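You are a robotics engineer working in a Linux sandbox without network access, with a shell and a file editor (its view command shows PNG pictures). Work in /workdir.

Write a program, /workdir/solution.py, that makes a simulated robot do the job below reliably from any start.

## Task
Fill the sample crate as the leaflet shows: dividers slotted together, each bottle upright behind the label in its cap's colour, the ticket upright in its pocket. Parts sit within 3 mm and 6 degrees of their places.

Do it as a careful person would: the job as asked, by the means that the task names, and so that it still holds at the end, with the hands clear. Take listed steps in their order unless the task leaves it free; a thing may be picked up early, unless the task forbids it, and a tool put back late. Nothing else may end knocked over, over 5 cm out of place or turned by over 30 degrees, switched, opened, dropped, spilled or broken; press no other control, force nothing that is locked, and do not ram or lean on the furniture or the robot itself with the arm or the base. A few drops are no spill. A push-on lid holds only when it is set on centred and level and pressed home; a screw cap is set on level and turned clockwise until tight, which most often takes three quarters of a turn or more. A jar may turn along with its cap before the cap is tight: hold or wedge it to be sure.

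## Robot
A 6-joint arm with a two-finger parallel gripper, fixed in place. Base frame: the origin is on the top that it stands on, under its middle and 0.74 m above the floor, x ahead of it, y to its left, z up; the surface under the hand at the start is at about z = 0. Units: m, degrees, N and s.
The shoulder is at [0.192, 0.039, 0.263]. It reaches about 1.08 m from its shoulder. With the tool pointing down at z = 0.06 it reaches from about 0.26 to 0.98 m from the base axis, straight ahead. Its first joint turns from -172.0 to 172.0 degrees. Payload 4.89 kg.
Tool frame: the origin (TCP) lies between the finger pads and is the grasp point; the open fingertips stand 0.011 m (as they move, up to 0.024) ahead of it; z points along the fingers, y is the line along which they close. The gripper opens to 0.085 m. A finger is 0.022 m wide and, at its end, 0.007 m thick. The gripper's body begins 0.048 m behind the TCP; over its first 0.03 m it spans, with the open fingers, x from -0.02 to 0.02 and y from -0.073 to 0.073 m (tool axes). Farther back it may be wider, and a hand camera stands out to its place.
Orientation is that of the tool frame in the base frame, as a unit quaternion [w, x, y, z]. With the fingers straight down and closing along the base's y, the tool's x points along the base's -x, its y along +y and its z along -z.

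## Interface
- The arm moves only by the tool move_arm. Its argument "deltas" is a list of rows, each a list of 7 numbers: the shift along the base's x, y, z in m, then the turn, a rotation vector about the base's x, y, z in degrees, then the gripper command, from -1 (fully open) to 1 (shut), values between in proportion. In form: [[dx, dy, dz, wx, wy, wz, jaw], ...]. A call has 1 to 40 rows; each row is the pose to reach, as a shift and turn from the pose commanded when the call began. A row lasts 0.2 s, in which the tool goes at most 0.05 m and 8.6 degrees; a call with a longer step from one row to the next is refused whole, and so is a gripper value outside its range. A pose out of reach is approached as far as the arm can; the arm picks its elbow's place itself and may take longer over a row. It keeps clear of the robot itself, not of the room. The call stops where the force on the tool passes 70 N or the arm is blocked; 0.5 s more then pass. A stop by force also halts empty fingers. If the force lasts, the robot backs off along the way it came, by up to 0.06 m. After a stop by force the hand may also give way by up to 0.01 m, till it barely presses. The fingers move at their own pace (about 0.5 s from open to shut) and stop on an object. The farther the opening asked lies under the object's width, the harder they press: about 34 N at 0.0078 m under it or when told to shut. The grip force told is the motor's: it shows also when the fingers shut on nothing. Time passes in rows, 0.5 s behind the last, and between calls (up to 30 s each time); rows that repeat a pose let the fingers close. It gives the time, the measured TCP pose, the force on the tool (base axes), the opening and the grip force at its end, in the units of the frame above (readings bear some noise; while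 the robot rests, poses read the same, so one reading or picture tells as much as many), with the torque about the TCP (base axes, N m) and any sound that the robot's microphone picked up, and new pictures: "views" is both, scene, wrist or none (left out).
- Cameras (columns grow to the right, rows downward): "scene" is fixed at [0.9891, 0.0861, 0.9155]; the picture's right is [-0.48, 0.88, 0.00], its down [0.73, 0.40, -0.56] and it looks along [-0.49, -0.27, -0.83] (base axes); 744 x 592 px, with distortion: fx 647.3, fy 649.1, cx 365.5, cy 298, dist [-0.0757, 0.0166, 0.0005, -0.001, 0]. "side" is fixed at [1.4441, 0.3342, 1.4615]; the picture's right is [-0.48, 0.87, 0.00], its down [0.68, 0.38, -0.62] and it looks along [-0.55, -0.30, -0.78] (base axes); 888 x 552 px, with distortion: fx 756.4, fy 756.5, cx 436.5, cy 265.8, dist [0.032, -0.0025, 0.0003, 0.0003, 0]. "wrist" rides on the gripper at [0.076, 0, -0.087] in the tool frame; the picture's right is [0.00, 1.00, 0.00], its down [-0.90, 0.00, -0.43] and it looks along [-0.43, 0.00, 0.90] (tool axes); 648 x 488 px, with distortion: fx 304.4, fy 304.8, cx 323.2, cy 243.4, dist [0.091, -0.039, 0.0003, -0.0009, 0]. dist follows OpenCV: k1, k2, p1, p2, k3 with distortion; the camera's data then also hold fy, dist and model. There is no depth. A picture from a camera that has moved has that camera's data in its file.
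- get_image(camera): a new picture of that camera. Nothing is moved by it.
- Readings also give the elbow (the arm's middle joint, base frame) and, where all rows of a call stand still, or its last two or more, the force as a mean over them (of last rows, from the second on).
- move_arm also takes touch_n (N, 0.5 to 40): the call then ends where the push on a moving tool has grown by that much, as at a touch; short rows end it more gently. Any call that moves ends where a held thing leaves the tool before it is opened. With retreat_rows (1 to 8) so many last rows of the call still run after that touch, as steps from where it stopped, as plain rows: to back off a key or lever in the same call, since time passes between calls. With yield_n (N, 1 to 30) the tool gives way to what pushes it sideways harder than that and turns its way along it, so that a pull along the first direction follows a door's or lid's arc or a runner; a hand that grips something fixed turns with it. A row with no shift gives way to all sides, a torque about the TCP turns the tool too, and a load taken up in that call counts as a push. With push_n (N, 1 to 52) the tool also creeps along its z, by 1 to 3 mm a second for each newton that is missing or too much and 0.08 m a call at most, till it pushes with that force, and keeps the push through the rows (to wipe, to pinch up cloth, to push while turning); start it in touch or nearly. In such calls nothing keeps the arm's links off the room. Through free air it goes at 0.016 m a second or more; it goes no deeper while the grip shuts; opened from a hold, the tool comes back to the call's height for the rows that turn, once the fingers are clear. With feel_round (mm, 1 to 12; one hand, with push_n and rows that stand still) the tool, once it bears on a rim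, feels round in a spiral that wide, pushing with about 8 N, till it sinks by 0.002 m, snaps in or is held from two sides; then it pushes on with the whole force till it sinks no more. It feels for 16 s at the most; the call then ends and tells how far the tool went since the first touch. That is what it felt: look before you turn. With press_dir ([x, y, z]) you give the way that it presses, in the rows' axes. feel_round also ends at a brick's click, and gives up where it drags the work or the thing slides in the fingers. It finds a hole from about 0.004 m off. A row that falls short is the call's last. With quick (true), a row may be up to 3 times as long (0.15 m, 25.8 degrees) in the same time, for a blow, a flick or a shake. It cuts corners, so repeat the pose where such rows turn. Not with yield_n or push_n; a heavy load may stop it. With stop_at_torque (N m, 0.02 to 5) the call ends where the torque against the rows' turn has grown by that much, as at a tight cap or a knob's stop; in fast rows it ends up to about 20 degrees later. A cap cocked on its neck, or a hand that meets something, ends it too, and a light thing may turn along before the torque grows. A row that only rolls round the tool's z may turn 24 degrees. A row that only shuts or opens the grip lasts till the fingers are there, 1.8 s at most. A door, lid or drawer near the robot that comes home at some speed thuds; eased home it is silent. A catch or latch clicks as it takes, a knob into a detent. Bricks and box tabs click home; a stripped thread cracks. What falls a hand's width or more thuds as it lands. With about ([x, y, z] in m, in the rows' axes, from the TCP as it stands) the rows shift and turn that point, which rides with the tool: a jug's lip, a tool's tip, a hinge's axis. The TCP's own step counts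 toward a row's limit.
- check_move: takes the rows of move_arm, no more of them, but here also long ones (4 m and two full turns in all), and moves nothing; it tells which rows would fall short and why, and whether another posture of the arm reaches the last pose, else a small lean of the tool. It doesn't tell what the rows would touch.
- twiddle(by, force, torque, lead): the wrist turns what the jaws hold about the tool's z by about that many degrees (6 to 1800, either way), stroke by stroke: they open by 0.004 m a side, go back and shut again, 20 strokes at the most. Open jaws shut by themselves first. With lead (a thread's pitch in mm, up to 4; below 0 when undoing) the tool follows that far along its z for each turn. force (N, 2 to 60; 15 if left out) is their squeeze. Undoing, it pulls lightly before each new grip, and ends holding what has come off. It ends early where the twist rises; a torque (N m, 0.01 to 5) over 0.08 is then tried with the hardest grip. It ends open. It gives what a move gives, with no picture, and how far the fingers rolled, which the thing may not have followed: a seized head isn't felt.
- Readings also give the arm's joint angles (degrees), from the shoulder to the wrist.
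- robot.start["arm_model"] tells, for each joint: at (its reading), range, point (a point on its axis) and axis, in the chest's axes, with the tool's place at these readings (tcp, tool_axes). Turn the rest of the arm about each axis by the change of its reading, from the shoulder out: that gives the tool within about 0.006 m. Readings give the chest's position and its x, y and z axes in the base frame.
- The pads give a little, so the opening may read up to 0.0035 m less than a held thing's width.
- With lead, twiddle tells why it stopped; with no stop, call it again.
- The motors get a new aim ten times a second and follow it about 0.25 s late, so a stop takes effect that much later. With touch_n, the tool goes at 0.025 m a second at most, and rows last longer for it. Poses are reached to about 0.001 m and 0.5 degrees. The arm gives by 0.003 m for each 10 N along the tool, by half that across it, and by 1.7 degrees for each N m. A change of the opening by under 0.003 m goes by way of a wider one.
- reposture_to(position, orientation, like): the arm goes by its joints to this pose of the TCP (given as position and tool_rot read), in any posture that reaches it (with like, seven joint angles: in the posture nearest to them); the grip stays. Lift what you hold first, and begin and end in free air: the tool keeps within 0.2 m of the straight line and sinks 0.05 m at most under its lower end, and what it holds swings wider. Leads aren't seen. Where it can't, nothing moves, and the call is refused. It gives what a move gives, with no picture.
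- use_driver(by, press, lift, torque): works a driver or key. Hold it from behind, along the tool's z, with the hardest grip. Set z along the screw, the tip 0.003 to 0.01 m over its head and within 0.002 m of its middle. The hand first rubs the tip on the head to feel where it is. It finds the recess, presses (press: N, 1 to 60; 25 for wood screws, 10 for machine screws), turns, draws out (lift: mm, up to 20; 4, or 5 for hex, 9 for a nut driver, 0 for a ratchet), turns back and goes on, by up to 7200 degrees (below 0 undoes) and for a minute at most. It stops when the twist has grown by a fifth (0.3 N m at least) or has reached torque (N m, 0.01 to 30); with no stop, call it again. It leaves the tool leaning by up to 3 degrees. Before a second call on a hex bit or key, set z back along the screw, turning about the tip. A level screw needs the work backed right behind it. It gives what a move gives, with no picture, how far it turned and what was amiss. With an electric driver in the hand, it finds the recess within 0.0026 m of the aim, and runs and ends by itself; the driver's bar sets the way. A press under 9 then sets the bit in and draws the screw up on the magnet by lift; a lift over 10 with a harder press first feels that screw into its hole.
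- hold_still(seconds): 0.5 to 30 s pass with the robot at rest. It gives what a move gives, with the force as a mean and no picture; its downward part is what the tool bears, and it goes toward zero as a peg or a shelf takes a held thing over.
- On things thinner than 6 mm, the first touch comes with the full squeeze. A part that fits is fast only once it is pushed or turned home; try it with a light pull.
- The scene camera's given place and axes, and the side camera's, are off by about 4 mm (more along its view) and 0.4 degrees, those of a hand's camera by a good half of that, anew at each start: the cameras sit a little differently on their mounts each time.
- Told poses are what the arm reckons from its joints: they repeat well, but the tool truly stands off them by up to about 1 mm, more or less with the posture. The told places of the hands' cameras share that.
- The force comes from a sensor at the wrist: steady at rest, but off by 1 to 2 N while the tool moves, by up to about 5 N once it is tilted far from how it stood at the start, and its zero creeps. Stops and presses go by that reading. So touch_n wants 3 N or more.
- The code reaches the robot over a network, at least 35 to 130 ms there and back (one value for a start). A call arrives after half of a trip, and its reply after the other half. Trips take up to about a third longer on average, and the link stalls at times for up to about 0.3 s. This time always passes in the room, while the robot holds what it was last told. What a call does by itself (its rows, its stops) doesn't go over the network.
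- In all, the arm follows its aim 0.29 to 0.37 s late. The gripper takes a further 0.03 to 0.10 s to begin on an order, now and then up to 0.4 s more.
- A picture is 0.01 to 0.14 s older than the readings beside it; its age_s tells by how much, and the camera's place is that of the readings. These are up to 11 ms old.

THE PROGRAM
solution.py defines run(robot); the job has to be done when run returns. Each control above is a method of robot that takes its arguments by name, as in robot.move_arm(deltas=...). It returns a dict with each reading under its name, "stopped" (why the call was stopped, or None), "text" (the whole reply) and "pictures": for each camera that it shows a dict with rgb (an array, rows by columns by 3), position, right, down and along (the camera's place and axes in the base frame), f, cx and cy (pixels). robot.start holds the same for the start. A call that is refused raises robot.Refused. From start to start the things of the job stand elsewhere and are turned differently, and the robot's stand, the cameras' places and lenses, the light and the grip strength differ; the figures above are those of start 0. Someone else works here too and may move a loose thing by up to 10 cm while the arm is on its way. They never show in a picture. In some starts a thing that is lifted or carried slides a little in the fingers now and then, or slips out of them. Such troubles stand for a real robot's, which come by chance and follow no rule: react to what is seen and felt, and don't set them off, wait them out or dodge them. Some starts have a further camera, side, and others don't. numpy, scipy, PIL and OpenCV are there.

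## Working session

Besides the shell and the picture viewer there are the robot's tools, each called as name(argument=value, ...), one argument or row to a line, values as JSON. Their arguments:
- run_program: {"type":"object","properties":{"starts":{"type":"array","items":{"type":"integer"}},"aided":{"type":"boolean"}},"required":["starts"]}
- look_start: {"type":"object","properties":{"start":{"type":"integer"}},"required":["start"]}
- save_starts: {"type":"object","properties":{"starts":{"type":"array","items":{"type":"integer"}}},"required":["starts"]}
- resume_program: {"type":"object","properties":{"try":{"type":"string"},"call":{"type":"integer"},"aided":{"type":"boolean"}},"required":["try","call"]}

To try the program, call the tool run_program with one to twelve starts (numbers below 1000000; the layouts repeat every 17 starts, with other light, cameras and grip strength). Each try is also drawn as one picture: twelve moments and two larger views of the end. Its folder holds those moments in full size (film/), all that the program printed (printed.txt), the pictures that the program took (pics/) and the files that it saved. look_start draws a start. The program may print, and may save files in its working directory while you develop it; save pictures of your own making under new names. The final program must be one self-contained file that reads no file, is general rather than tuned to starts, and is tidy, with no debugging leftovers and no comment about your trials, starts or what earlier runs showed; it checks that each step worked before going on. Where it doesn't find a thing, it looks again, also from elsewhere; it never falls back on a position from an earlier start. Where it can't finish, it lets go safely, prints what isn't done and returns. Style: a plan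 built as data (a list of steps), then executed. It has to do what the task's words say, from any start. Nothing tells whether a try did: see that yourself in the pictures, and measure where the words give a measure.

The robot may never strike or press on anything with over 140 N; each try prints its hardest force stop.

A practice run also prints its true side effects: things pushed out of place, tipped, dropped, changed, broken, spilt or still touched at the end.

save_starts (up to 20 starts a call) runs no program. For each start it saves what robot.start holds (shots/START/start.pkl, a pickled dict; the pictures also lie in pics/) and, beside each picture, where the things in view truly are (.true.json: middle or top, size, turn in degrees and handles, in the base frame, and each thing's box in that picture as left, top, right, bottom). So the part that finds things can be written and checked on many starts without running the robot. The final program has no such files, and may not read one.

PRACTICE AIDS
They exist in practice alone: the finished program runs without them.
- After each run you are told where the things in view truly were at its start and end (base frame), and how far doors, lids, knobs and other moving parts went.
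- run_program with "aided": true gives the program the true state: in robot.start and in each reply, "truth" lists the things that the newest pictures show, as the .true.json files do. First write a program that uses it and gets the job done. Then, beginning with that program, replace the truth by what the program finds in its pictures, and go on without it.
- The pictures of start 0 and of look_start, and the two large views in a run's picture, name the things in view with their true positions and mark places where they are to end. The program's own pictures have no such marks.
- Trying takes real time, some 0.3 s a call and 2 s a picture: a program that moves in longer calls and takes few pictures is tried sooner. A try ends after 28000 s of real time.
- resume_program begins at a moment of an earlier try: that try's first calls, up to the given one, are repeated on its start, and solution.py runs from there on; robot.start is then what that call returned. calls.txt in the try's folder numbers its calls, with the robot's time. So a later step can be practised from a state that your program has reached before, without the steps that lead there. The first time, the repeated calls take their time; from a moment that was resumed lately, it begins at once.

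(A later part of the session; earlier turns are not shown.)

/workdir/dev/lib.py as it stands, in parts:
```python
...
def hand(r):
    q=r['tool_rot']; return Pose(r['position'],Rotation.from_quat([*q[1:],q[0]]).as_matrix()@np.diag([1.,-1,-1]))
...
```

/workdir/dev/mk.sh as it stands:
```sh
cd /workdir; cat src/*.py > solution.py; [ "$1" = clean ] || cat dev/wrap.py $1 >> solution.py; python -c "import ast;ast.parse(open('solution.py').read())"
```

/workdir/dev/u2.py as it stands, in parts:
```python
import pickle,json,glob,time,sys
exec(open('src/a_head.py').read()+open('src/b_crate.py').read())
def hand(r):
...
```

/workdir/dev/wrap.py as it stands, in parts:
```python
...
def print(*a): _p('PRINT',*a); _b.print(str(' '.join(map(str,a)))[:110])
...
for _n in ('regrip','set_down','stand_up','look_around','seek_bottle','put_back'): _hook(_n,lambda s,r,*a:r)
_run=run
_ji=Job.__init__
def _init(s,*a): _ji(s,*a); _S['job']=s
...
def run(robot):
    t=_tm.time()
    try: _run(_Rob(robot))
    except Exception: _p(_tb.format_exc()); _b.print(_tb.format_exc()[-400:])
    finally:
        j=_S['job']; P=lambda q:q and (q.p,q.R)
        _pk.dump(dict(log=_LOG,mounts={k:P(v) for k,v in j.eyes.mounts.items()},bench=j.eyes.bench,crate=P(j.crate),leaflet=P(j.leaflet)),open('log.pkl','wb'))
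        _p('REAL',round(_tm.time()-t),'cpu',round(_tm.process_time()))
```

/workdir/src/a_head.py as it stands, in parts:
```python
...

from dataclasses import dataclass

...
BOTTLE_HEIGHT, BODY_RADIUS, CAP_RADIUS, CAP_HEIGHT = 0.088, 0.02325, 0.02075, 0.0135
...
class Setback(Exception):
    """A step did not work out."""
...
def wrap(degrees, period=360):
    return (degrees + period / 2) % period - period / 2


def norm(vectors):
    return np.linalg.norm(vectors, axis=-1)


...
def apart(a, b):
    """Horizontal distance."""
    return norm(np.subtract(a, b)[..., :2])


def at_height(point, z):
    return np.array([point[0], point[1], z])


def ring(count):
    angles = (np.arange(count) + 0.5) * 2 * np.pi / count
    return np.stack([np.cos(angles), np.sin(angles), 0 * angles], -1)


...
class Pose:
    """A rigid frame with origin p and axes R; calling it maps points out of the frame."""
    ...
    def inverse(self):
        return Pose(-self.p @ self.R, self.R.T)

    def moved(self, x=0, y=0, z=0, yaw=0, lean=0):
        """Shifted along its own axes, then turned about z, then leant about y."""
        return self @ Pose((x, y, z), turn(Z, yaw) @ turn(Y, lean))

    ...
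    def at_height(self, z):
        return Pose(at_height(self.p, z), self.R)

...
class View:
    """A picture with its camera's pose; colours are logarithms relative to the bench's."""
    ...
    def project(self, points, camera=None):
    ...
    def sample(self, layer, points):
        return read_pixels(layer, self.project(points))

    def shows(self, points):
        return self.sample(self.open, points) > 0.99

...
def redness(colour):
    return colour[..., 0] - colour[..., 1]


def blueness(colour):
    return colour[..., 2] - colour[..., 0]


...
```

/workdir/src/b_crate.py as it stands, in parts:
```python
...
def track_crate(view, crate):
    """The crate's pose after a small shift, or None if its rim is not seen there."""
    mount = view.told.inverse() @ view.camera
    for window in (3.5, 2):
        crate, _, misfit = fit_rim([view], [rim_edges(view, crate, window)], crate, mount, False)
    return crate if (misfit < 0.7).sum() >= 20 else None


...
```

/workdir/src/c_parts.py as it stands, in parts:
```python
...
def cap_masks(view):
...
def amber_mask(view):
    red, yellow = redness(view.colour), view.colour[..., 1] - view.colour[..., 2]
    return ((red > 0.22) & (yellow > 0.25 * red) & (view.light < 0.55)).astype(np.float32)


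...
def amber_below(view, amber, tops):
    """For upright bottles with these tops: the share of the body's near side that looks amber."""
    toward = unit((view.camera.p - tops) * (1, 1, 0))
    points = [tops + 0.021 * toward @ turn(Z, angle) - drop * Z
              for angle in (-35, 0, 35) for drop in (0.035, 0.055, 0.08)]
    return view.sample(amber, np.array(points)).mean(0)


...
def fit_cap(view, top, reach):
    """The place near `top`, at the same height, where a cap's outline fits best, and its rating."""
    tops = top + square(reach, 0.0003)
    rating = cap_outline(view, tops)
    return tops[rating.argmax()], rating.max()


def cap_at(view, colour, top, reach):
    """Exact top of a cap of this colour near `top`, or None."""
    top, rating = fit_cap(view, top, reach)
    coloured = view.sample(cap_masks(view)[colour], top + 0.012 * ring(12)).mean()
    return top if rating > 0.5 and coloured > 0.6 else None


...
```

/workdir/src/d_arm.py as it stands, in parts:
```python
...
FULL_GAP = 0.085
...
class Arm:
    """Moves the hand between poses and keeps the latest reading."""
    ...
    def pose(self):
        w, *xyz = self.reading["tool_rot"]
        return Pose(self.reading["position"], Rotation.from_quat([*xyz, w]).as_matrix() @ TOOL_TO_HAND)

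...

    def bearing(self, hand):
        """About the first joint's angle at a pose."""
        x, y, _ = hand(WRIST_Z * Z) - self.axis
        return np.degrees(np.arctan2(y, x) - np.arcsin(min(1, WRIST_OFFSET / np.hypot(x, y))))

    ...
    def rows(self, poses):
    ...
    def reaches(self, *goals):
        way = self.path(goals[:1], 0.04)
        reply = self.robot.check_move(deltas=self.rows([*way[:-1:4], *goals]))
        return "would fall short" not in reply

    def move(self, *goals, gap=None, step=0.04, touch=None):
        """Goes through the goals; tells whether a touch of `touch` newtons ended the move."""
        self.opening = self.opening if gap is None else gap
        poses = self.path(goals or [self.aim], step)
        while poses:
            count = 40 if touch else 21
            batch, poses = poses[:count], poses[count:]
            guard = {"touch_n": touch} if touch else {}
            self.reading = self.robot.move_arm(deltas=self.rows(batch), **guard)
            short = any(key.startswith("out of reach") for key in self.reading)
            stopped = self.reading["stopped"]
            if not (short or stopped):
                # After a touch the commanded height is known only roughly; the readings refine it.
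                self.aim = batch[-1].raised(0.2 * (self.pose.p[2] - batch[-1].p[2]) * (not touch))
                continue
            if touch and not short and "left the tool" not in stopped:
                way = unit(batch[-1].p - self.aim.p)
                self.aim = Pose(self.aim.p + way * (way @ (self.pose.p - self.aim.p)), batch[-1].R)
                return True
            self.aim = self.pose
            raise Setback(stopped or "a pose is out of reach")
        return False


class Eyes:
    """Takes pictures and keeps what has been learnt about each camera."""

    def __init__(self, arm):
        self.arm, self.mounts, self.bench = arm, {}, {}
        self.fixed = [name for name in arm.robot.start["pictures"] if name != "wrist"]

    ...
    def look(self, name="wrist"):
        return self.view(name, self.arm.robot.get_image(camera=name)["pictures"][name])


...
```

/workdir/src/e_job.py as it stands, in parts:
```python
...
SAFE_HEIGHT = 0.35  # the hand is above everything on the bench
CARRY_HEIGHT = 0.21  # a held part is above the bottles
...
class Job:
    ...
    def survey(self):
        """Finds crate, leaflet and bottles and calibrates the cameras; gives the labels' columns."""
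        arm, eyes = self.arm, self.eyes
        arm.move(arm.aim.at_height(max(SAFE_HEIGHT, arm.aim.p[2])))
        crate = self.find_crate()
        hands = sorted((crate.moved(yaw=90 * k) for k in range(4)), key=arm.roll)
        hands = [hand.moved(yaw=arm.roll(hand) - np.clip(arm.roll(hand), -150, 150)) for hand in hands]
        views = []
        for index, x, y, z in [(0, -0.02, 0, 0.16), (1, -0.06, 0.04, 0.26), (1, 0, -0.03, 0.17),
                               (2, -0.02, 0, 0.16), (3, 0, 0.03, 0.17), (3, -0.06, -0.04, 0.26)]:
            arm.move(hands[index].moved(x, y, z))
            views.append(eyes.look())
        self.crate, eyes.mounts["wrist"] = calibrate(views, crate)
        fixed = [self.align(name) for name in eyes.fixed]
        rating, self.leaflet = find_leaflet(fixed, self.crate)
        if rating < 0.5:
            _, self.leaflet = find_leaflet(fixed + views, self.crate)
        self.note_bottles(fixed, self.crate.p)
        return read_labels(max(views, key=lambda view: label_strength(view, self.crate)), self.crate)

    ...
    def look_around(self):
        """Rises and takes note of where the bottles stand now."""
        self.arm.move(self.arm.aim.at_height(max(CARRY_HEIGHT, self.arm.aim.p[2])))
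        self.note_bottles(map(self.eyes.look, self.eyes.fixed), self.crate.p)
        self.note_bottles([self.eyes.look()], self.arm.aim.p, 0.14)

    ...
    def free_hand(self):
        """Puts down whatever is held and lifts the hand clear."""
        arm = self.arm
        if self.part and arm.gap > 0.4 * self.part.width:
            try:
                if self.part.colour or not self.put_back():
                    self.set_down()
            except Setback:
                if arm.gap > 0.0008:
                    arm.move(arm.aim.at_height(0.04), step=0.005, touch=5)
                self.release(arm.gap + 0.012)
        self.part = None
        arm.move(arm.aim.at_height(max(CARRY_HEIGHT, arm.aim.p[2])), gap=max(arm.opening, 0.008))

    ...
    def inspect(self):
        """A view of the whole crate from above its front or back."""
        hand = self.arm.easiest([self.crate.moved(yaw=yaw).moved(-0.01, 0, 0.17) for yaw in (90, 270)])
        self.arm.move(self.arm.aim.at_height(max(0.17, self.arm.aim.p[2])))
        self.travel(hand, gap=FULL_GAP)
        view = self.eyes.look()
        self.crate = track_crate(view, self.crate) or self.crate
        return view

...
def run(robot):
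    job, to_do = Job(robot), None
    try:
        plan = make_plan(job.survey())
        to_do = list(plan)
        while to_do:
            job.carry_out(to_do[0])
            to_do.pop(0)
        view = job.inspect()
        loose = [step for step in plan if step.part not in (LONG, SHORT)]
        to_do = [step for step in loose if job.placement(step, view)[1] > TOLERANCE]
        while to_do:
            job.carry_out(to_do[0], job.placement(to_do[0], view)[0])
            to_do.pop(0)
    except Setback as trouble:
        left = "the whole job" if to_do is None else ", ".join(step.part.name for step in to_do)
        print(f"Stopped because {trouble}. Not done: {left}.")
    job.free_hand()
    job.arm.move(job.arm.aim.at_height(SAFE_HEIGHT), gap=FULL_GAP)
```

```bash
cd /workdir && python - <<'E'
s=open('src/d_arm.py').read()
s=s.replace('''        reply = self.robot.check_move(deltas=self.rows([*way[:-1:4], *goals]))
        return "would fall short" not in reply
''','''        return "would fall short" not in self.call("check_move", deltas=self.rows([*way[:-1:4], *goals]))
''')
s=s.replace('''self.reading = self.robot.move_arm(deltas=self.rows(batch), **guard)''','''self.reading = self.call("move_arm", deltas=self.rows(batch), **guard)''')
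s=s.replace('''    def bearing(self, hand):''','''    def call(self, control, **arguments):
        try:
            return getattr(self.robot, control)(**arguments)
        except self.robot.Refused as refusal:
            raise Setback(f"the robot refused a call ({refusal})") from None

    def bearing(self, hand):''')
s=s.replace('''self.arm.robot.get_image(camera=name)''','''self.arm.call("get_image", camera=name)''')
s=s.replace('''            raise Setback(stopped or "a pose is out of reach")
        return False
''','''            raise Setback(stopped or "a pose is out of reach")
        return False

    def rise(self, height):
        """Lifts the hand straight up to at least this height, going on after a stop."""
        for _ in range(3):
            if self.aim.p[2] < height - 0.002:
                with suppress(Setback):
                    self.move(self.aim.at_height(height), step=0.03)
''')
open('src/d_arm.py','w').write(s)
s=open('src/a_head.py').read()
s=s.replace('from dataclasses import dataclass','from contextlib import suppress\nfrom dataclasses import dataclass')
open('src/a_head.py','w').write(s)
s=open('src/e_job.py').read()
s=s.replace("arm.move(arm.aim.at_height(max(SAFE_HEIGHT, arm.aim.p[2])))","arm.rise(SAFE_HEIGHT)")
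s=s.replace("self.arm.move(self.arm.aim.at_height(max(CARRY_HEIGHT, self.arm.aim.p[2])))","self.arm.rise(CARRY_HEIGHT)")
s=s.replace("arm.move(arm.aim.at_height(max(CARRY_HEIGHT, arm.aim.p[2])), gap=max(arm.opening, 0.008))","arm.rise(CARRY_HEIGHT)")
s=s.replace("self.arm.move(self.arm.aim.at_height(max(0.17, self.arm.aim.p[2])))\n        ","")
s=s.replace('''    job.free_hand()
    job.arm.move(job.arm.aim.at_height(SAFE_HEIGHT), gap=FULL_GAP)''','''    finally:
        with suppress(Setback):
            job.free_hand()
        job.arm.rise(SAFE_HEIGHT)''')
open('src/e_job.py','w').write(s)
s=open('dev/wrap.py').read()
s=s.replace("_run=run\n","""_mv=Arm.move; _RES=[]
def _move(s,*a,**k):
    r=_mv(s,*a,**k); _RES.append((_S['n'],*s.aim.p,*(s.pose.p-s.aim.p),*Rotation.from_matrix(s.pose.R@s.aim.R.T).as_rotvec(degrees=True),r)); return r
Arm.move=_move
_run=run
""").replace("dict(log=_LOG,","dict(log=_LOG,res=np.array(_RES),")
open('dev/wrap.py','w').write(s)
E
python dev/lint.py | grep -v 'unused local'; sh dev/mk.sh; grep -n "def inspect" -A8 src/e_job.py
```

```text
UNDEF top colour
long lines [576, 1116, 1158] 1235
443:    def inspect(self):
444-        """A view of the whole crate from above its front or back."""
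445-        hand = self.arm.easiest([self.crate.moved(yaw=yaw).moved(-0.01, 0, 0.17) for yaw in (90, 270)])
446-        self.travel(hand, gap=FULL_GAP)
447-        view = self.eyes.look()
448-        self.crate = track_crate(view, self.crate) or self.crate
449-        return view
450-
451-    def placement(self, step, view):
```

run_program(
  starts=[24,25,26,17,19,6,20,15],
  aided=true,
)

```text
start 24: the program ran to its end; ended at 493 s after 308 calls; force stops 0; side effects: none; picture: runs/011_start24/film.png
truly, at the start (base frame, m): long divider middle [0.81, -0.325, 0.036], turned -180.0 degrees; short divider middle [0.81, -0.245, 0.036], turned -180.0 degrees; long divider middle [0.81, -0.365, 0.036], turned -180.0 degrees; short divider middle [0.81, -0.285, 0.037], turned 180.0 degrees; lot ticket middle [0.81, -0.206, 0.04], turned -180.0 degrees; white-capped bottle middle [0.275, -0.274, 0.044], turned -20.0 degrees; white-capped bottle middle [0.48, -0.084, 0.044], turned 178.0 degrees; white-capped bottle middle [0.268, -0.447, 0.044], turned 152.0 degrees; blue-capped bottle middle [0.269, -0.106, 0.044], turned -120.0 degrees; blue-capped bottle middle [0.349, -0.355, 0.044], turned -87.0 degrees; blue-capped bottle middle [0.385, -0.178, 0.044], turned -102.0 degrees; red-capped bottle middle [0.358, -0.253, 0.044], turned -68.0 degrees; red-capped bottle middle [0.251, -0.368, 0.044], turned 95.0 degrees; red-capped bottle middle [0.208, -0.194, 0.044], turned 13.0 degrees; leaflet middle [0.582, -0.523, 0.133], turned 172.0 degrees; sample crate middle [0.547, -0.275, 0.028], turned -180.0 degrees
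truly, at the end (base frame, m): long divider middle [0.549, -0.301, 0.036], turned -180.0 degrees; short divider middle [0.52, -0.275, 0.036], turned 90.0 degrees; long divider middle [0.549, -0.248, 0.036], turned -180.0 degrees; short divider middle [0.577, -0.275, 0.036], turned 90.0 degrees; lot ticket middle [0.459, -0.274, 0.053], turned 90.0 degrees; white-capped bottle middle [0.606, -0.276, 0.049], turned 57.0 degrees; white-capped bottle middle [0.605, -0.328, 0.049], turned -145.0 degrees; white-capped bottle middle [0.606, -0.222, 0.049], turned -130.0 degrees; blue-capped bottle middle [0.55, -0.222, 0.049], turned -89.0 degrees; blue-capped bottle middle [0.548, -0.275, 0.049], turned -10.0 degrees; blue-capped bottle middle [0.548, -0.328, 0.049], turned -55.0 degrees; red-capped bottle middle [0.491, -0.328, 0.049], turned -7.0 degrees; red-capped bottle middle [0.492, -0.274, 0.049], turned 171.0 degrees; red-capped bottle middle [0.492, -0.221, 0.049], turned 36.0 degrees; sample crate middle [0.546, -0.275, 0.028], turned -180.0 degrees; leaflet middle [0.582, -0.523, 0.133], turned 172.0 degrees

start 25: the program ran to its end; ended at 448 s after 279 calls; force stops 0; side effects: none; picture: runs/011_start25/film.png
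truly, at the start (base frame, m): long divider middle [0.435, 0.025, 0.036], turned -45.0 degrees; short divider middle [0.378, -0.032, 0.036], turned -45.0 degrees; long divider middle [0.463, 0.053, 0.036], turned -45.0 degrees; short divider middle [0.406, -0.004, 0.037], turned -45.0 degrees; lot ticket middle [0.351, -0.059, 0.04], turned -45.0 degrees; white-capped bottle middle [0.777, -0.39, 0.044], turned 115.0 degrees; white-capped bottle middle [0.575, -0.406, 0.044], turned -31.0 degrees; white-capped bottle middle [0.87, -0.264, 0.044], turned -64.0 degrees; blue-capped bottle middle [0.727, -0.571, 0.044], turned 22.0 degrees; blue-capped bottle middle [0.766, -0.249, 0.044], turned -154.0 degrees; blue-capped bottle middle [0.735, -0.47, 0.044], turned -40.0 degrees; red-capped bottle middle [0.651, -0.357, 0.044], turned 63.0 degrees; red-capped bottle middle [0.837, -0.337, 0.044], turned -125.0 degrees; red-capped bottle middle [0.84, -0.442, 0.044], turned 172.0 degrees; sample crate middle [0.586, -0.197, 0.028], turned -45.0 degrees
truly, at the end (base frame, m): long divider middle [0.603, -0.175, 0.036], turned -45.0 degrees; short divider middle [0.604, -0.214, 0.036], turned 45.0 degrees; long divider middle [0.565, -0.212, 0.036], turned -45.0 degrees; short divider middle [0.564, -0.173, 0.036], turned 45.0 degrees; lot ticket middle [0.648, -0.256, 0.053], turned 44.0 degrees; white-capped bottle middle [0.543, -0.153, 0.049], turned 68.0 degrees; white-capped bottle middle [0.581, -0.117, 0.049], turned -63.0 degrees; white-capped bottle middle [0.506, -0.192, 0.049], turned -111.0 degrees; blue-capped bottle middle [0.546, -0.231, 0.049], turned -10.0 degrees; blue-capped bottle middle [0.621, -0.156, 0.049], turned 159.0 degrees; blue-capped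 bottle middle [0.584, -0.194, 0.049], turned -73.0 degrees; red-capped bottle middle [0.663, -0.197, 0.049], turned 31.0 degrees; red-capped bottle middle [0.623, -0.232, 0.049], turned -172.0 degrees; red-capped bottle middle [0.586, -0.273, 0.049], turned 140.0 degrees; sample crate middle [0.586, -0.196, 0.028], turned -45.0 degrees; leaflet middle [0.715, 0.026, 0.133], turned -48.0 degrees

start 26: the program ran to its end; ended at 536 s after 395 calls; force stops 0; side effects: none; picture: runs/011_start26/film.png
truly, at the start (base frame, m): long divider middle [0.325, -0.29, 0.036], turned -90.0 degrees; short divider middle [0.245, -0.29, 0.036], turned -90.0 degrees; long divider middle [0.365, -0.29, 0.036], turned -90.0 degrees; short divider middle [0.285, -0.29, 0.037], turned -90.0 degrees; lot ticket middle [0.206, -0.29, 0.04], turned -90.0 degrees; white-capped bottle middle [0.274, -0.825, 0.044], turned 70.0 degrees; white-capped bottle middle [0.118, -0.725, 0.044], turned -61.0 degrees; white-capped bottle middle [0.446, -0.904, 0.044], turned -117.0 degrees; blue-capped bottle middle [0.147, -0.896, 0.044], turned -1.0 degrees; blue-capped bottle middle [0.362, -0.721, 0.044], turned 144.0 degrees; blue-capped bottle middle [0.176, -0.825, 0.044], turned -77.0 degrees; red-capped bottle middle [0.25, -0.714, 0.044], turned 47.0 degrees; red-capped bottle middle [0.369, -0.807, 0.044], turned -164.0 degrees; red-capped bottle middle [0.281, -0.919, 0.044], turned 114.0 degrees; sample crate middle [0.275, -0.553, 0.028], turned -90.0 degrees
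truly, at the end (base frame, m): long divider middle [0.301, -0.55, 0.036], turned -90.0 degrees; short divider middle [0.275, -0.579, 0.036], turned 0.0 degrees; long divider middle [0.248, -0.55, 0.036], turned -90.0 degrees; short divider middle [0.274, -0.521, 0.036], turned 0.0 degrees; lot ticket middle [0.275, -0.64, 0.053], turned 0.0 degrees; white-capped bottle middle [0.274, -0.493, 0.049], turned 23.0 degrees; white-capped bottle middle [0.328, -0.492, 0.049], turned -93.0 degrees; white-capped bottle middle [0.221, -0.493, 0.049], turned -119.0 degrees; blue-capped bottle middle [0.221, -0.549, 0.049], turned -109.0 degrees; blue-capped bottle middle [0.328, -0.549, 0.049], turned 97.0 degrees; blue-capped bottle middle [0.276, -0.549, 0.049], turned -125.0 degrees; red-capped bottle middle [0.328, -0.606, 0.049], turned 0.0 degrees; red-capped bottle middle [0.274, -0.605, 0.049], turned 149.0 degrees; red-capped bottle middle [0.221, -0.608, 0.049], turned 112.0 degrees; sample crate middle [0.274, -0.553, 0.028], turned -90.0 degrees; leaflet middle [0.548, -0.607, 0.133], turned -93.0 degrees
blue-capped bottle: no blue-capped bottle stays where it was seen

start 17: the program ran to its end; ended at 654 s after 735 calls; force stops 0; side effects: none; picture: runs/011_start17/film.png
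truly, at the start (base frame, m): long divider middle [0.81, -0.325, 0.036], turned 180.0 degrees; short divider middle [0.81, -0.245, 0.036], turned 180.0 degrees; long divider middle [0.81, -0.365, 0.036], turned 180.0 degrees; short divider middle [0.81, -0.285, 0.037], turned 180.0 degrees; lot ticket middle [0.81, -0.206, 0.04], turned 180.0 degrees; white-capped bottle middle [0.275, -0.274, 0.044], turned -20.0 degrees; white-capped bottle middle [0.473, -0.077, 0.044], turned 149.0 degrees; white-capped bottle middle [0.223, -0.451, 0.044], turned 104.0 degrees; blue-capped bottle middle [0.335, -0.107, 0.044], turned -100.0 degrees; blue-capped bottle middle [0.392, -0.364, 0.044], turned 64.0 degrees; blue-capped bottle middle [0.26, -0.186, 0.044], turned -129.0 degrees; red-capped bottle middle [0.374, -0.243, 0.044], turned -88.0 degrees; red-capped bottle middle [0.317, -0.403, 0.044], turned 88.0 degrees; red-capped bottle middle [0.174, -0.255, 0.044], turned -7.0 degrees; sample crate middle [0.547, -0.275, 0.028], turned 180.0 degrees; leaflet middle [0.615, -0.546, 0.133], turned -178.0 degrees
truly, at the end (base frame, m): long divider middle [0.549, -0.3, 0.036], turned 180.0 degrees; short divider middle [0.521, -0.274, 0.036], turned 90.0 degrees; long divider middle [0.549, -0.247, 0.036], turned -180.0 degrees; short divider middle [0.578, -0.274, 0.036], turned 90.0 degrees; lot ticket middle [0.81, -0.206, 0.04], turned 180.0 degrees; white-capped bottle middle [0.607, -0.274, 0.049], turned 56.0 degrees; white-capped bottle middle [0.606, -0.327, 0.049], turned -179.0 degrees; white-capped bottle middle [0.606, -0.22, 0.049], turned -163.0 degrees; blue-capped bottle middle [0.335, -0.107, 0.044], turned -100.0 degrees; blue-capped bottle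 middle [0.549, -0.327, 0.049], turned 126.0 degrees; blue-capped bottle middle [0.26, -0.186, 0.044], turned -129.0 degrees; red-capped bottle middle [0.374, -0.243, 0.044], turned -88.0 degrees; red-capped bottle middle [0.317, -0.403, 0.044], turned 88.0 degrees; red-capped bottle middle [0.174, -0.255, 0.044], turned -7.0 degrees; sample crate middle [0.546, -0.274, 0.028], turned 180.0 degrees; leaflet middle [0.615, -0.546, 0.133], turned -178.0 degrees
blue-capped bottle: no blue-capped bottle stays where it was seen
blue-capped bottle: no blue-capped bottle stays where it was seen
blue-capped bottle: no blue-capped bottle stays where it was seen
blue-capped bottle: no blue-capped bottle stays where it was seen
blue-capped bottle: no blue-capped bottle stays where it was seen
blue-capped bottle: no blue-capped bottle stays where it was seen
Stopped because the blue-capped bottle could not be placed. Not done: blue-capped bottle, blue-capped bottle,

start 19: the program ran to its end; ended at 473 s after 294 calls; force stops 0; side effects: none; picture: runs/011_start19/film.png
truly, at the start (base frame, m): long divider middle [0.86, -0.275, 0.036], turned 180.0 degrees; short divider middle [0.86, -0.195, 0.036], turned 180.0 degrees; long divider middle [0.86, -0.315, 0.036], turned 180.0 degrees; short divider middle [0.86, -0.235, 0.037], turned 180.0 degrees; lot ticket middle [0.86, -0.156, 0.04], turned 180.0 degrees; white-capped bottle middle [0.326, -0.222, 0.044], turned -18.0 degrees; white-capped bottle middle [0.493, -0.039, 0.044], turned -176.0 degrees; white-capped bottle middle [0.329, -0.434, 0.044], turned 134.0 degrees; blue-capped bottle middle [0.238, -0.154, 0.044], turned -92.0 degrees; blue-capped bottle middle [0.41, -0.3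, 0.044], turned 67.0 degrees; blue-capped bottle middle [0.419, -0.111, 0.044], turned -174.0 degrees; red-capped bottle middle [0.419, -0.22, 0.044], turned -49.0 degrees; red-capped bottle middle [0.284, -0.317, 0.044], turned 108.0 degrees; red-capped bottle middle [0.243, -0.226, 0.044], turned 18.0 degrees; sample crate middle [0.597, -0.225, 0.028], turned 180.0 degrees
truly, at the end (base frame, m): long divider middle [0.6, -0.251, 0.036], turned -180.0 degrees; short divider middle [0.571, -0.225, 0.036], turned 90.0 degrees; long divider middle [0.6, -0.198, 0.036], turned 180.0 degrees; short divider middle [0.628, -0.225, 0.036], turned 90.0 degrees; lot ticket middle [0.508, -0.224, 0.053], turned 90.0 degrees; white-capped bottle middle [0.656, -0.225, 0.049], turned 58.0 degrees; white-capped bottle middle [0.657, -0.278, 0.049], turned -144.0 degrees; white-capped bottle middle [0.656, -0.171, 0.049], turned -105.0 degrees; blue-capped bottle middle [0.6, -0.171, 0.049], turned -45.0 degrees; blue-capped bottle middle [0.599, -0.278, 0.049], turned 129.0 degrees; blue-capped bottle middle [0.6, -0.224, 0.049], turned -127.0 degrees; red-capped bottle middle [0.543, -0.277, 0.049], turned 14.0 degrees; red-capped bottle middle [0.543, -0.224, 0.049], turned -159.0 degrees; red-capped bottle middle [0.543, -0.17, 0.049], turned 110.0 degrees; sample crate middle [0.596, -0.224, 0.028], turned 180.0 degrees; leaflet middle [0.615, -0.474, 0.133], turned -176.0 degrees

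start 6: the program ran to its end; ended at 495 s after 339 calls; force stops 0; side effects: none; picture: runs/011_start6/film.png
truly, at the start (base frame, m): long divider middle [0.81, -0.325, 0.036], turned -180.0 degrees; short divider middle [0.81, -0.245, 0.036], turned -180.0 degrees; long divider middle [0.81, -0.365, 0.036], turned -180.0 degrees; short divider middle [0.81, -0.285, 0.037], turned 180.0 degrees; lot ticket middle [0.81, -0.206, 0.04], turned -180.0 degrees; white-capped bottle middle [0.275, -0.274, 0.044], turned -20.0 degrees; white-capped bottle middle [0.376, -0.198, 0.044], turned 177.0 degrees; white-capped bottle middle [0.158, -0.422, 0.044], turned -94.0 degrees; blue-capped bottle middle [0.196, -0.17, 0.044], turned -106.0 degrees; blue-capped bottle middle [0.404, -0.348, 0.044], turned 86.0 degrees; blue-capped bottle middle [0.288, -0.145, 0.044], turned -131.0 degrees; red-capped bottle middle [0.37, -0.274, 0.044], turned -43.0 degrees; red-capped bottle middle [0.289, -0.356, 0.044], turned 76.0 degrees; red-capped bottle middle [0.189, -0.331, 0.044], turned -178.0 degrees; leaflet middle [0.549, -0.528, 0.133], turned 174.0 degrees; sample crate middle [0.547, -0.275, 0.028], turned -180.0 degrees
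truly, at the end (base frame, m): long divider middle [0.549, -0.302, 0.036], turned 180.0 degrees; short divider middle [0.52, -0.275, 0.036], turned 90.0 degrees; long divider middle [0.549, -0.249, 0.036], turned 180.0 degrees; short divider middle [0.578, -0.275, 0.036], turned 90.0 degrees; lot ticket middle [0.46, -0.275, 0.053], turned 90.0 degrees; white-capped bottle middle [0.606, -0.275, 0.049], turned 101.0 degrees; white-capped bottle middle [0.606, -0.328, 0.049], turned -140.0 degrees; white-capped bottle middle [0.606, -0.221, 0.049], turned 12.0 degrees; blue-capped bottle middle [0.55, -0.222, 0.049], turned -108.0 degrees; blue-capped bottle middle [0.549, -0.328, 0.049], turned 180.0 degrees; blue-capped bottle middle [0.549, -0.275, 0.049], turned -85.0 degrees; red-capped bottle middle [0.491, -0.329, 0.049], turned 19.0 degrees; red-capped bottle middle [0.492, -0.275, 0.049], turned 153.0 degrees; red-capped bottle middle [0.493, -0.22, 0.049], turned -87.0 degrees; sample crate middle [0.546, -0.275, 0.028], turned 180.0 degrees; leaflet middle [0.549, -0.528, 0.133], turned 174.0 degrees
white-capped bottle: no white-capped bottle is to be seen

start 20: the program ran to its end; ended at 466 s after 308 calls; force stops 0; side effects: none; picture: runs/011_start20/film.png
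truly, at the start (base frame, m): long divider middle [0.802, 0.414, 0.036], turned -135.0 degrees; short divider middle [0.746, 0.471, 0.036], turned -135.0 degrees; long divider middle [0.83, 0.386, 0.036], turned -135.0 degrees; short divider middle [0.774, 0.442, 0.037], turned -135.0 degrees; lot ticket middle [0.718, 0.498, 0.04], turned -135.0 degrees; white-capped bottle middle [0.388, 0.072, 0.044], turned 25.0 degrees; white-capped bottle middle [0.351, 0.314, 0.044], turned -145.0 degrees; white-capped bottle middle [0.421, -0.086, 0.044], turned -38.0 degrees; blue-capped bottle middle [0.261, 0.161, 0.044], turned -49.0 degrees; blue-capped bottle middle [0.502, 0.062, 0.044], turned 79.0 degrees; blue-capped bottle middle [0.4, 0.21, 0.044], turned -56.0 degrees; red-capped bottle middle [0.463, 0.168, 0.044], turned -17.0 degrees; red-capped bottle middle [0.528, -0.034, 0.044], turned 177.0 degrees; red-capped bottle middle [0.326, 0.006, 0.044], turned 48.0 degrees; sample crate middle [0.581, 0.263, 0.028], turned -135.0 degrees; leaflet middle [0.832, 0.161, 0.133], turned -136.0 degrees
truly, at the end (base frame, m): long divider middle [0.602, 0.247, 0.036], turned -135.0 degrees; short divider middle [0.562, 0.245, 0.036], turned 135.0 degrees; long divider middle [0.564, 0.284, 0.036], turned -135.0 degrees; short divider middle [0.603, 0.285, 0.036], turned 135.0 degrees; lot ticket middle [0.518, 0.201, 0.053], turned 135.0 degrees; white-capped bottle middle [0.624, 0.306, 0.049], turned 102.0 degrees; white-capped bottle middle [0.661, 0.267, 0.049], turned -113.0 degrees; white-capped bottle middle [0.585, 0.342, 0.049], turned 54.0 degrees; blue-capped bottle middle [0.545, 0.303, 0.049], turned -47.0 degrees; blue-capped bottle middle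 [0.584, 0.265, 0.049], turned 141.0 degrees; blue-capped bottle middle [0.621, 0.227, 0.049], turned -9.0 degrees; red-capped bottle middle [0.581, 0.187, 0.049], turned 45.0 degrees; red-capped bottle middle [0.542, 0.225, 0.049], turned -105.0 degrees; red-capped bottle middle [0.504, 0.262, 0.049], turned 96.0 degrees; sample crate middle [0.58, 0.263, 0.028], turned -135.0 degrees; leaflet middle [0.832, 0.161, 0.133], turned -136.0 degrees

start 15: the program ran to its end; ended at 474 s after 355 calls; force stops 0; side effects: none; picture: runs/011_start15/film.png
truly, at the start (base frame, m): long divider middle [0.86, -0.275, 0.036], turned -180.0 degrees; short divider middle [0.86, -0.195, 0.036], turned -180.0 degrees; long divider middle [0.86, -0.315, 0.036], turned -180.0 degrees; short divider middle [0.86, -0.235, 0.037], turned 180.0 degrees; lot ticket middle [0.86, -0.156, 0.04], turned -180.0 degrees; white-capped bottle middle [0.325, -0.224, 0.044], turned -20.0 degrees; white-capped bottle middle [0.48, -0.044, 0.044], turned -150.0 degrees; white-capped bottle middle [0.225, -0.388, 0.044], turned 120.0 degrees; blue-capped bottle middle [0.341, -0.053, 0.044], turned -94.0 degrees; blue-capped bottle middle [0.449, -0.317, 0.044], turned 63.0 degrees; blue-capped bottle middle [0.305, -0.141, 0.044], turned -157.0 degrees; red-capped bottle middle [0.392, -0.133, 0.044], turned -24.0 degrees; red-capped bottle middle [0.339, -0.329, 0.044], turned 88.0 degrees; red-capped bottle middle [0.201, -0.288, 0.044], turned 60.0 degrees; sample crate middle [0.597, -0.225, 0.028], turned -180.0 degrees
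truly, at the end (base frame, m): long divider middle [0.599, -0.251, 0.036], turned 180.0 degrees; short divider middle [0.571, -0.224, 0.036], turned 90.0 degrees; long divider middle [0.599, -0.198, 0.036], turned 180.0 degrees; short divider middle [0.628, -0.225, 0.036], turned 90.0 degrees; lot ticket middle [0.509, -0.226, 0.053], turned 90.0 degrees; white-capped bottle middle [0.655, -0.225, 0.049], turned 57.0 degrees; white-capped bottle middle [0.656, -0.278, 0.049], turned -118.0 degrees; white-capped bottle middle [0.656, -0.171, 0.049], turned -159.0 degrees; blue-capped bottle middle [0.598, -0.171, 0.049], turned -47.0 degrees; blue-capped bottle middle [0.599, -0.277, 0.049], turned 125.0 degrees; blue-capped bottle middle [0.599, -0.225, 0.049], turned -95.0 degrees; red-capped bottle middle [0.543, -0.277, 0.049], turned 22.0 degrees; red-capped bottle middle [0.544, -0.224, 0.049], turned 165.0 degrees; red-capped bottle middle [0.542, -0.17, 0.049], turned 152.0 degrees; sample crate middle [0.596, -0.224, 0.028], turned -180.0 degrees; leaflet middle [0.492, -0.492, 0.133], turned -176.0 degrees
```

```bash
cd /workdir && python -W ignore dev/ev.py 011 | cut -c1-330; cat dev/lib.py; grep -n "PRINT" runs/011_start17/log.txt | head -2; grep -n "PLACEMENT ('blue" runs/011_start17/log.txt | head -1
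```

```text
6 div 1.0/0 bot 2.1/0 tic 0.8/3 | seen 0.3 inf -0.6 | t 494.5 SET_D=2 LOOK_=3 slide#223 blue-capp [-1. -1. -3.] tilt3 white-capped bottle: no white-capped bottle is to be s
15 div 1.0/0 bot 1.8/0 tic 2.0/0 | seen 0.3 2.1 -0.7 | t 474.4 LOOK_=10
17 div 0.7/0 bot 145.3/0 tic 357.6/3 | seen 0.7 inf | t 654.1 LOOK_=66 PUSH_=8 slide#66 short div [-1. -0. -6.] tilt0 slide#122 white-cap [ 1. -1. -2.] tilt0 blue-capped bottle: no blue-capped bottle stays where  blue-capped bottle: no blue-capped bottle stays where  blue-capped bottle: no blue-capped bottle stays where 
19 div 1.0/0 bot 1.1/0 tic 1.2/3 | seen 0.4 4.2 -1.3 | t 473.1 SET_D=1 PUSH_=15
20 div 0.8/0 bot 1.6/0 tic 0.9/2 | seen 0.7 4.7 -0.9 | t 465.6 SET_D=2 PUSH_=15
24 div 1.0/0 bot 1.5/0 tic 1.0/0 | seen 0.8 4.5 -1.5 | t 492.8 SET_D=2 PUSH_=15 slide#65 short div [-1.  1. -8.] tilt0
25 div 0.8/0 bot 2.0/0 tic 1.5/0 | seen 0.5 1.9 -1.0 | t 448.3 SET_D=1
26 div 1.4/0 bot 2.1/0 tic 1.0/0 | seen 0.7 inf -1.1 | t 535.9 SET_D=3 LOOK_=10 blue-capped bottle: no blue-capped bottle stays where 
import pickle,json,glob,time,sys
exec(''.join(open(f).read() for f in sorted(glob.glob('src/*.py'))))
def hand(r):
    q=r['tool_rot']; return Pose(r['position'],Rotation.from_quat([*q[1:],q[0]]).as_matrix()@np.diag([1.,-1,-1]))
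def shot(s):
    st=pickle.load(open(f'shots/{s}/start.pkl','rb'))
    T={f.split('_')[-1].split('.')[0]:(lambda j: j if isinstance(j,list) else j.get('things',j))(json.load(open(f))) for f in glob.glob(f'shots/{s}/pics/*.true.json')}
    tk=[t for t in sum(T.values(),[]) if 'ticket' in t['name']][0]
    return st,T,Pose(at_height(tk['centre'],0),turn(Z,tk['yaw'])).moved(.26,.069)
np.set_printoptions(suppress=True,linewidth=200)
289:PRINT blue-capped bottle: no blue-capped bottle stays where it was seen
397:PRINT blue-capped bottle: no blue-capped bottle stays where it was seen
188:PLACEMENT ('blue-capped bottle', 0.0, 'true', '[ 1.1 -0.2  0. ] yaw -54.1 tilt 0')
```

```bash
cd /workdir; sed -n 188,212p runs/011_start17/log.txt | cut -c1-130; ls runs/011_start17/pics | head -5; cat dev/m.py
```

```text
PLACEMENT ('blue-capped bottle', 0.0, 'true', '[ 1.1 -0.2  0. ] yaw -54.1 tilt 0')
  164 check_move  {'every row is in reach': ''}
  165 283.5 10  [ 0.3365 -0.1079  0.152 ] J7 41.8 0.062 [0.6, -0.7, 0.4]  
  166 get_image wrist {'taken': ''}
  167 284.9 2  [ 0.3353 -0.1063  0.1225] J7 41.8 0.062 [0.9, -0.5, 0.9]  
  168 get_image wrist {'taken': ''}
  169 286.4 3  [ 0.3349 -0.1059  0.2094] J7 41.8 0.0624 [0.7, -0.8, 0.2]  
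  170 get_image scene {'taken': ''}
  171 get_image side {'taken': ''}
  172 get_image wrist {'taken': ''}
LOOK_AROUND None
  173 check_move  {'every row is in reach': ''}
  174 289.0 4  [ 0.3347 -0.1055  0.152 ] J7 41.8 0.062 [0.4, -0.8, 0.8]  
  175 get_image wrist {'taken': ''}
  176 290.3 2  [ 0.3352 -0.1059  0.1218] J7 41.8 0.062 [0.5, 0.7, -0.2]  
  177 get_image wrist {'taken': ''}
  178 291.9 3  [ 0.3353 -0.106   0.2097] J7 41.8 0.0624 [0.9, 0.6, 0.0]  
  179 get_image scene {'taken': ''}
  180 get_image side {'taken': ''}
  181 get_image wrist {'taken': ''}
LOOK_AROUND None
  182 check_move  {'every row is in reach': ''}
  183 294.5 4  [ 0.3348 -0.1054  0.1522] J7 41.8 0.062 [0.7, -0.9, 0.8]  
  184 get_image wrist {'taken': ''}
  185 295.8 2  [ 0.3352 -0.1061  0.122 ] J7 41.8 0.062 [0.3, 0.5, 0.6]  
000_scene.json
000_scene.png
000_side.json
000_side.png
000_wrist.json
#!/usr/bin/env python3
import sys,cv2,numpy as np,os
# m.py out cols scale files[@x0,y0,x1,y1]...
out,cols,sc=sys.argv[1],int(sys.argv[2]),float(sys.argv[3])
ims=[]
for f in sys.argv[4:]:
    f,_,c=f.partition('@'); im=cv2.imread(f)
    if c: x0,y0,x1,y1=map(int,c.split(',')); im=im[y0:y1,x0:x1]
    if os.environ.get('G'): im=(255*(im/255.)**float(os.environ['G'])).astype(np.uint8)
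    im=cv2.resize(im,None,fx=sc,fy=sc,interpolation=cv2.INTER_CUBIC if sc>=1 else cv2.INTER_AREA)
    p=f.split('/'); cv2.putText(im,(p[1] if len(p)>3 else '')+' '+p[-1][:-4],(4,14),0,.45,(0,255,255),1); ims.append(im)
h=max(i.shape[0] for i in ims); w=max(i.shape[1] for i in ims)
ims=[np.pad(i,((0,h-i.shape[0]),(0,w-i.shape[1]),(0,0))) for i in ims]
while len(ims)%cols: ims.append(ims[0]*0)
cv2.imwrite(out,np.vstack([np.hstack(ims[i:i+cols]) for i in range(0,len(ims),cols)]))
```

```bash
cd /workdir && cat >> dev/lib.py <<'E'
def load(d):
    """views of a logged run: {n:(name,view,reply)}, D"""
    D=pickle.load(open(d+'/log.pkl','rb')); out={}; last=None
    for n,k,r in D['log']:
        if 'tool_rot' in r and k=='move_arm': last=r
        for c,p in r['pictures'].items():
            def mk(c=c,p=p,last=last):
                m=D['mounts'].get(c)
                return View({**p,'rgb':cv2.imdecode(p['rgb'],1)},m and Pose(*m),D['bench'].get(c),hand(last) if c=='wrist' else None,last['finger_gap'])
            out[n]=(c,mk,r,last)
    return out,D
E
cat > dev/w1.py <<'E'
from lib import *
ims=[]
for d,ns in [('runs/011_start17',(166,168))]:
    V,D=load(d)
    for n in ns:
        c,mk,r,last=V[n]; v=mk(); H=hand(last)
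        t=min([t for t in r['truth'] if 'bottle' in t['name']],key=lambda t:apart(t['centre'],H.p)); top=at_height(t['centre'],.088)
        disc=np.vstack([0.008 * ring(4), 0.015 * ring(12)])
        print(n,t['name'],'amber',amber_below(v,amber_mask(v),top[None]),'disc',v.sample(cap_masks(v)['blue'],top+disc).mean(),fit_cap(v,top,.003),np.round(v.sample(v.colour,top),2))
        im=v.picture['rgb'][...,::-1].copy(); ims.append(im)
        ims.append((np.dstack([cap_masks(v)['blue'],v.open*.3,amber_mask(v)])*255).astype(np.uint8))
cv2.imwrite('v/a.png',cv2.resize(np.vstack([np.hstack(ims[:2]),np.hstack(ims[2:])]),None,fx=.75,fy=.75,interpolation=cv2.INTER_AREA))
E
python dev/w1.py
```

```text
166 blue-capped bottle amber [0.6513672] disc 1.0 (array([ 0.3353, -0.1061,  0.088 ]), np.float64(0.8806236584981283)) [-2.15 -1.52 -0.97]
168 blue-capped bottle amber [0.8951823] disc 0.375 (array([ 0.3353, -0.1061,  0.088 ]), np.float64(0.878598133722941)) [-2.43 -2.   -1.53]
```

View /workdir/v/a.png

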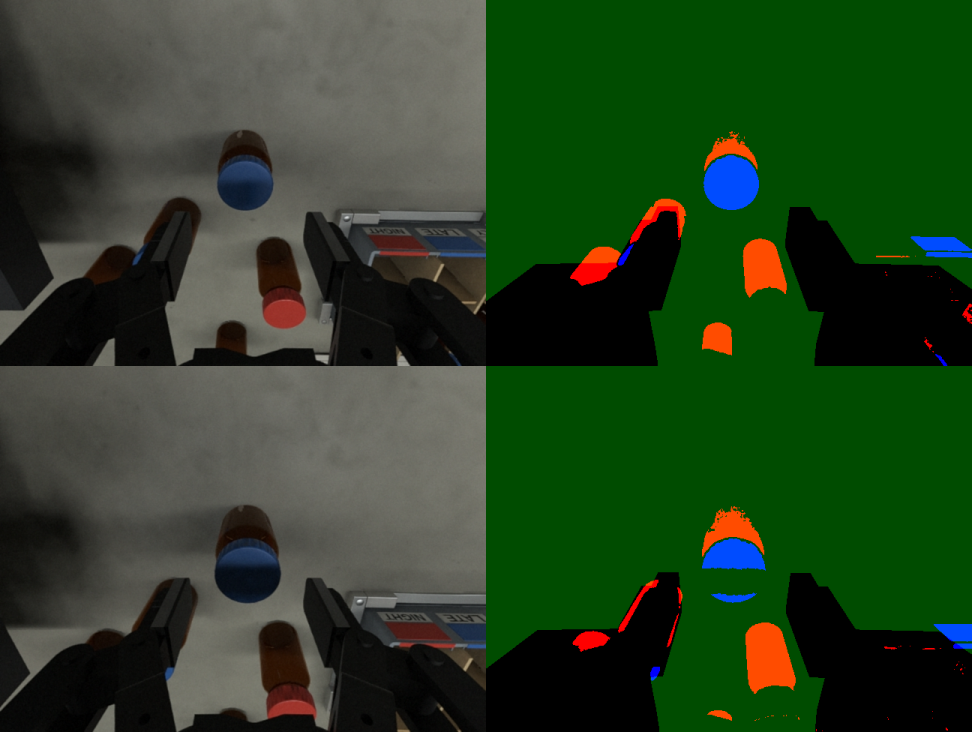

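```bash
cd /workdir && nproc && cat > dev/w2.py <<'E'
from lib import *
from multiprocessing import Pool
disc=np.vstack([0.008 * ring(4), 0.015 * ring(12)])
def f(d):
    V,D=load(d); rows=[]; C=Pose(*D['crate'])
    for n,(c,mk,r,last) in V.items():
        if n<18 or not r.get('truth'): continue
        v=mk(); H=hand(last); am=amber_mask(v); cm=cap_masks(v)
        for t in r['truth']:
            if 'bottle' not in t['name'] or t['tilt']>3: continue
            top=np.add(t['centre'],[0,0,.044]); col=t['name'].split('-')[0]
            if not v.shows(top+disc).all() or (c=='wrist' and apart(top,H.p)>.1): continue
            kind='bench' if top[2]<.0895 else 'crate' if top[2]<.095 else 'held'
            cs=v.sample(v.colour,top+disc); m=np.median(cs,0)
            rows.append((d[5:],n,c=='wrist',col,kind,redness(m),blueness(m),m[1]-m[2],cs.max(1).min(),v.sample(cm[col],top+disc).mean(),amber_below(v,am,top[None])[0],fit_cap(v,top,.002)[1]))
    return rows
R=sum(Pool(4).map(f,[d for k in('008','010','011') for d in glob.glob(f'runs/{k}_*')]),[])
for w in (True,False):
  for kind in ('bench','crate','held')[:3 if w else 1]:
    for col in ('white','blue','red'):
        A=np.array([r[5:] for r in R if r[2:5]==(w,col,kind)])
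        if len(A): print('wrist' if w else 'fixed',kind,col,len(A),*[f'{nm} '+'/'.join(f'{x:.2f}' for x in np.percentile(A[:,i],q)) for i,(nm,q) in enumerate([('red',[0,100]),('blue',[0,100]),('yel',[0,100]),('dark',[0,2]),('mask',[0,2]),('amb',[0,2]),('outl',[0,2,50])])])
E
python -W ignore dev/w2.py
```

```text
2multiprocessing.pool.RemoteTraceback: 
"""
Traceback (most recent call last):
  File "/workdir/dev/w2.py", line 5, in f
    V,D=load(d); rows=[]; C=Pose(*D['crate'])
        ~~~~^^^
  File "/workdir/dev/lib.py", line 16, in load
    for c,p in r['pictures'].items():
               ~^^^^^^^^^^^^
KeyError: 'pictures'
"""

The above exception was the direct cause of the following exception:

Traceback (most recent call last):
  File "/workdir/dev/w2.py", line 17, in <module>
    R=sum(Pool(4).map(f,[d for k in('008','010','011') for d in glob.glob(f'runs/{k}_*')]),[])
          ~~~~~~~~~~~^^^^^^^^^^^^^^^^^^^^^^^^^^^^^^^^^^^^^^^^^^^^^^^^^^^^^^^^^^^^^^^^^^^^^
KeyError: 'pictures'
```

```bash
cd /workdir && sed -i "s/for k in('008','010','011')/for k in('010','011')/; s/Pool(4)/Pool(2)/" dev/w2.py && python -W ignore dev/w2.py 2>&1 | tail -14
```

```text
wrist bench white 65 red -0.02/0.00 blue -0.03/0.06 yel -0.04/0.03 dark -1.72/-0.95 mask 0.81/1.00 amb 0.00/0.00 outl 0.38/0.63/0.80
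wrist bench blue 316 red -0.59/-0.16 blue 0.47/1.14 yel -0.56/-0.31 dark -1.71/-1.67 mask 0.36/0.38 amb 0.02/0.35 outl 0.78/0.80/0.87
wrist bench red 113 red 0.41/1.09 blue -1.21/-0.38 yel -0.05/0.14 dark -1.69/-0.96 mask 0.62/1.00 amb 0.00/0.34 outl 0.68/0.77/0.84
wrist crate white 226 red -0.58/0.00 blue 0.00/1.12 yel -0.55/-0.00 dark -1.15/-0.94 mask 0.00/0.00 amb 0.00/0.00 outl 0.36/0.41/0.91
wrist crate blue 244 red -0.57/1.02 blue -1.14/1.12 yel -0.57/0.14 dark -1.20/-0.97 mask 0.00/0.00 amb 0.00/0.00 outl 0.33/0.41/0.89
wrist crate red 88 red 0.51/1.04 blue -1.12/-0.49 yel -0.03/0.10 dark -0.79/-0.63 mask 1.00/1.00 amb 0.18/0.22 outl 0.81/0.82/0.86
wrist held white 21 red -0.01/0.01 blue -0.01/0.02 yel -0.02/0.01 dark -1.24/-1.23 mask 0.94/0.94 amb 0.32/0.33 outl 0.63/0.63/0.70
wrist held blue 21 red -0.57/-0.40 blue 0.90/1.09 yel -0.55/-0.48 dark -1.45/-1.42 mask 0.88/0.89 amb 0.22/0.30 outl 0.68/0.68/0.74
wrist held red 22 red 0.90/1.06 blue -1.19/-0.99 yel 0.07/0.15 dark -1.37/-1.36 mask 0.94/0.94 amb 0.44/0.45 outl 0.66/0.67/0.70
fixed bench white 36 red -0.02/0.03 blue 0.00/0.11 yel -0.08/0.00 dark -2.38/-2.11 mask 0.00/0.13 amb 0.48/0.50 outl 0.64/0.65/0.86
fixed bench blue 351 red -0.59/0.03 blue 0.01/1.19 yel -0.60/0.01 dark -2.92/-1.96 mask 0.00/0.18 amb 0.00/0.77 outl 0.63/0.81/0.87
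fixed bench red 576 red 0.04/1.08 blue -1.21/0.03 yel -0.07/0.13 dark -2.00/-1.46 mask 0.06/0.42 amb 0.11/0.19 outl 0.57/0.61/0.86
```

```bash
cd /workdir && cat > dev/w3.py <<'E'
from lib import *
import re
from multiprocessing import Pool
def f(d):
    V,D=load(d); out=[]
    for n,(c,mk,r,last) in V.items():
        H=hand(last)
        if c!='wrist' or n<18 or abs(H.p[2]-.17)>.003 or last['finger_gap']<.08: continue
        v=mk(); C=Pose(*D['crate']); C=track_crate(v,C) or C
        ct=[t for t in r['truth'] if 'crate' in t['name']][0]; CT=Pose(at_height(ct['centre'],0),C.R).moved(-.0035)
        for t in r['truth']:
            if 'bottle' not in t['name'] or abs(t['centre'][2]-.049)>.001: continue
            q=CT.inverse()(t['centre']); seat=C([round(q[0]/.057)*.057,round(q[1]/.053)*.053,.093]); col=t['name'].split('-')[0]
            top=cap_at(v,col,seat,.008)
            e=np.array([99,99,0]) if top is None else (top-t['centre'])@C.R*1000
            im=None
            if norm(e[:2])>2.2:
                im=cv2.resize(v.picture['rgb'][...,::-1],None,fx=2,fy=2,interpolation=cv2.INTER_CUBIC)
                for tp,cl in ((top,(0,0,255)),(at_height(t['centre'],.093),(0,255,0))):
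                    if tp is not None:
                        for p in v.project(tp+CAP_RADIUS*ring(24)): cv2.circle(im,tuple((2*p+.5).astype(int).tolist()),1,cl,-1)
                x,y=(2*v.project(seat)).astype(int); im=np.pad(im,((120,120),(120,120),(0,0)))[y:y+240,x:x+240]
            out.append((d[5:],n,col,round(q[1]/.053),e[:2],im))
    return out
R=sum(Pool(2).map(f,[d for k in sys.argv[1:] for d in glob.glob(f'runs/{k}_*')]),[])
for col in('white','blue','red'):
    for row in(1,0,-1):
        E=np.array([r[4] for r in R if r[2:4]==(col,row)]); print(col,row,len(E),np.round(np.median(E,0),1),np.round(E.std(0),1),np.round(abs(E).max(0),1))
bad={}
for r in R:
    if r[5] is not None: bad.setdefault((r[0],r[2],r[3]),r)
bad=list(bad.values())[:8]; print([(r[0],r[1],r[3],*np.round(r[4],1).tolist()) for r in bad])
ims=[r[5] for r in bad]
if ims:
    while len(ims)%4: ims.append(ims[0]*0)
    cv2.imwrite('v/a.png',np.vstack([np.hstack(ims[i:i+4]) for i in range(0,len(ims),4)]))
E
python -W ignore dev/w3.py 010 011
```

```text
multiprocessing.pool.RemoteTraceback: 
"""
Traceback (most recent call last):
  File "/workdir/dev/w3.py", line 7, in f
    H=hand(last)
  File "/workdir/dev/lib.py", line 4, in hand
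    q=r['tool_rot']; return Pose(r['position'],Rotation.from_quat([*q[1:],q[0]]).as_matrix()@np.diag([1.,-1,-1]))
      ~^^^^^^^^^^^^
TypeError: 'NoneType' object is not subscriptable
"""

The above exception was the direct cause of the following exception:

Traceback (most recent call last):
  File "/workdir/dev/w3.py", line 25, in <module>
    R=sum(Pool(2).map(f,[d for k in sys.argv[1:] for d in glob.glob(f'runs/{k}_*')]),[])
          ~~~~~~~~~~~^^^^^^^^^^^^^^^^^^^^^^^^^^^^^^^^^^^^^^^^^^^^^^^^^^^^^^^^^^^^^^^
TypeError: 'NoneType' object is not subscriptable
```

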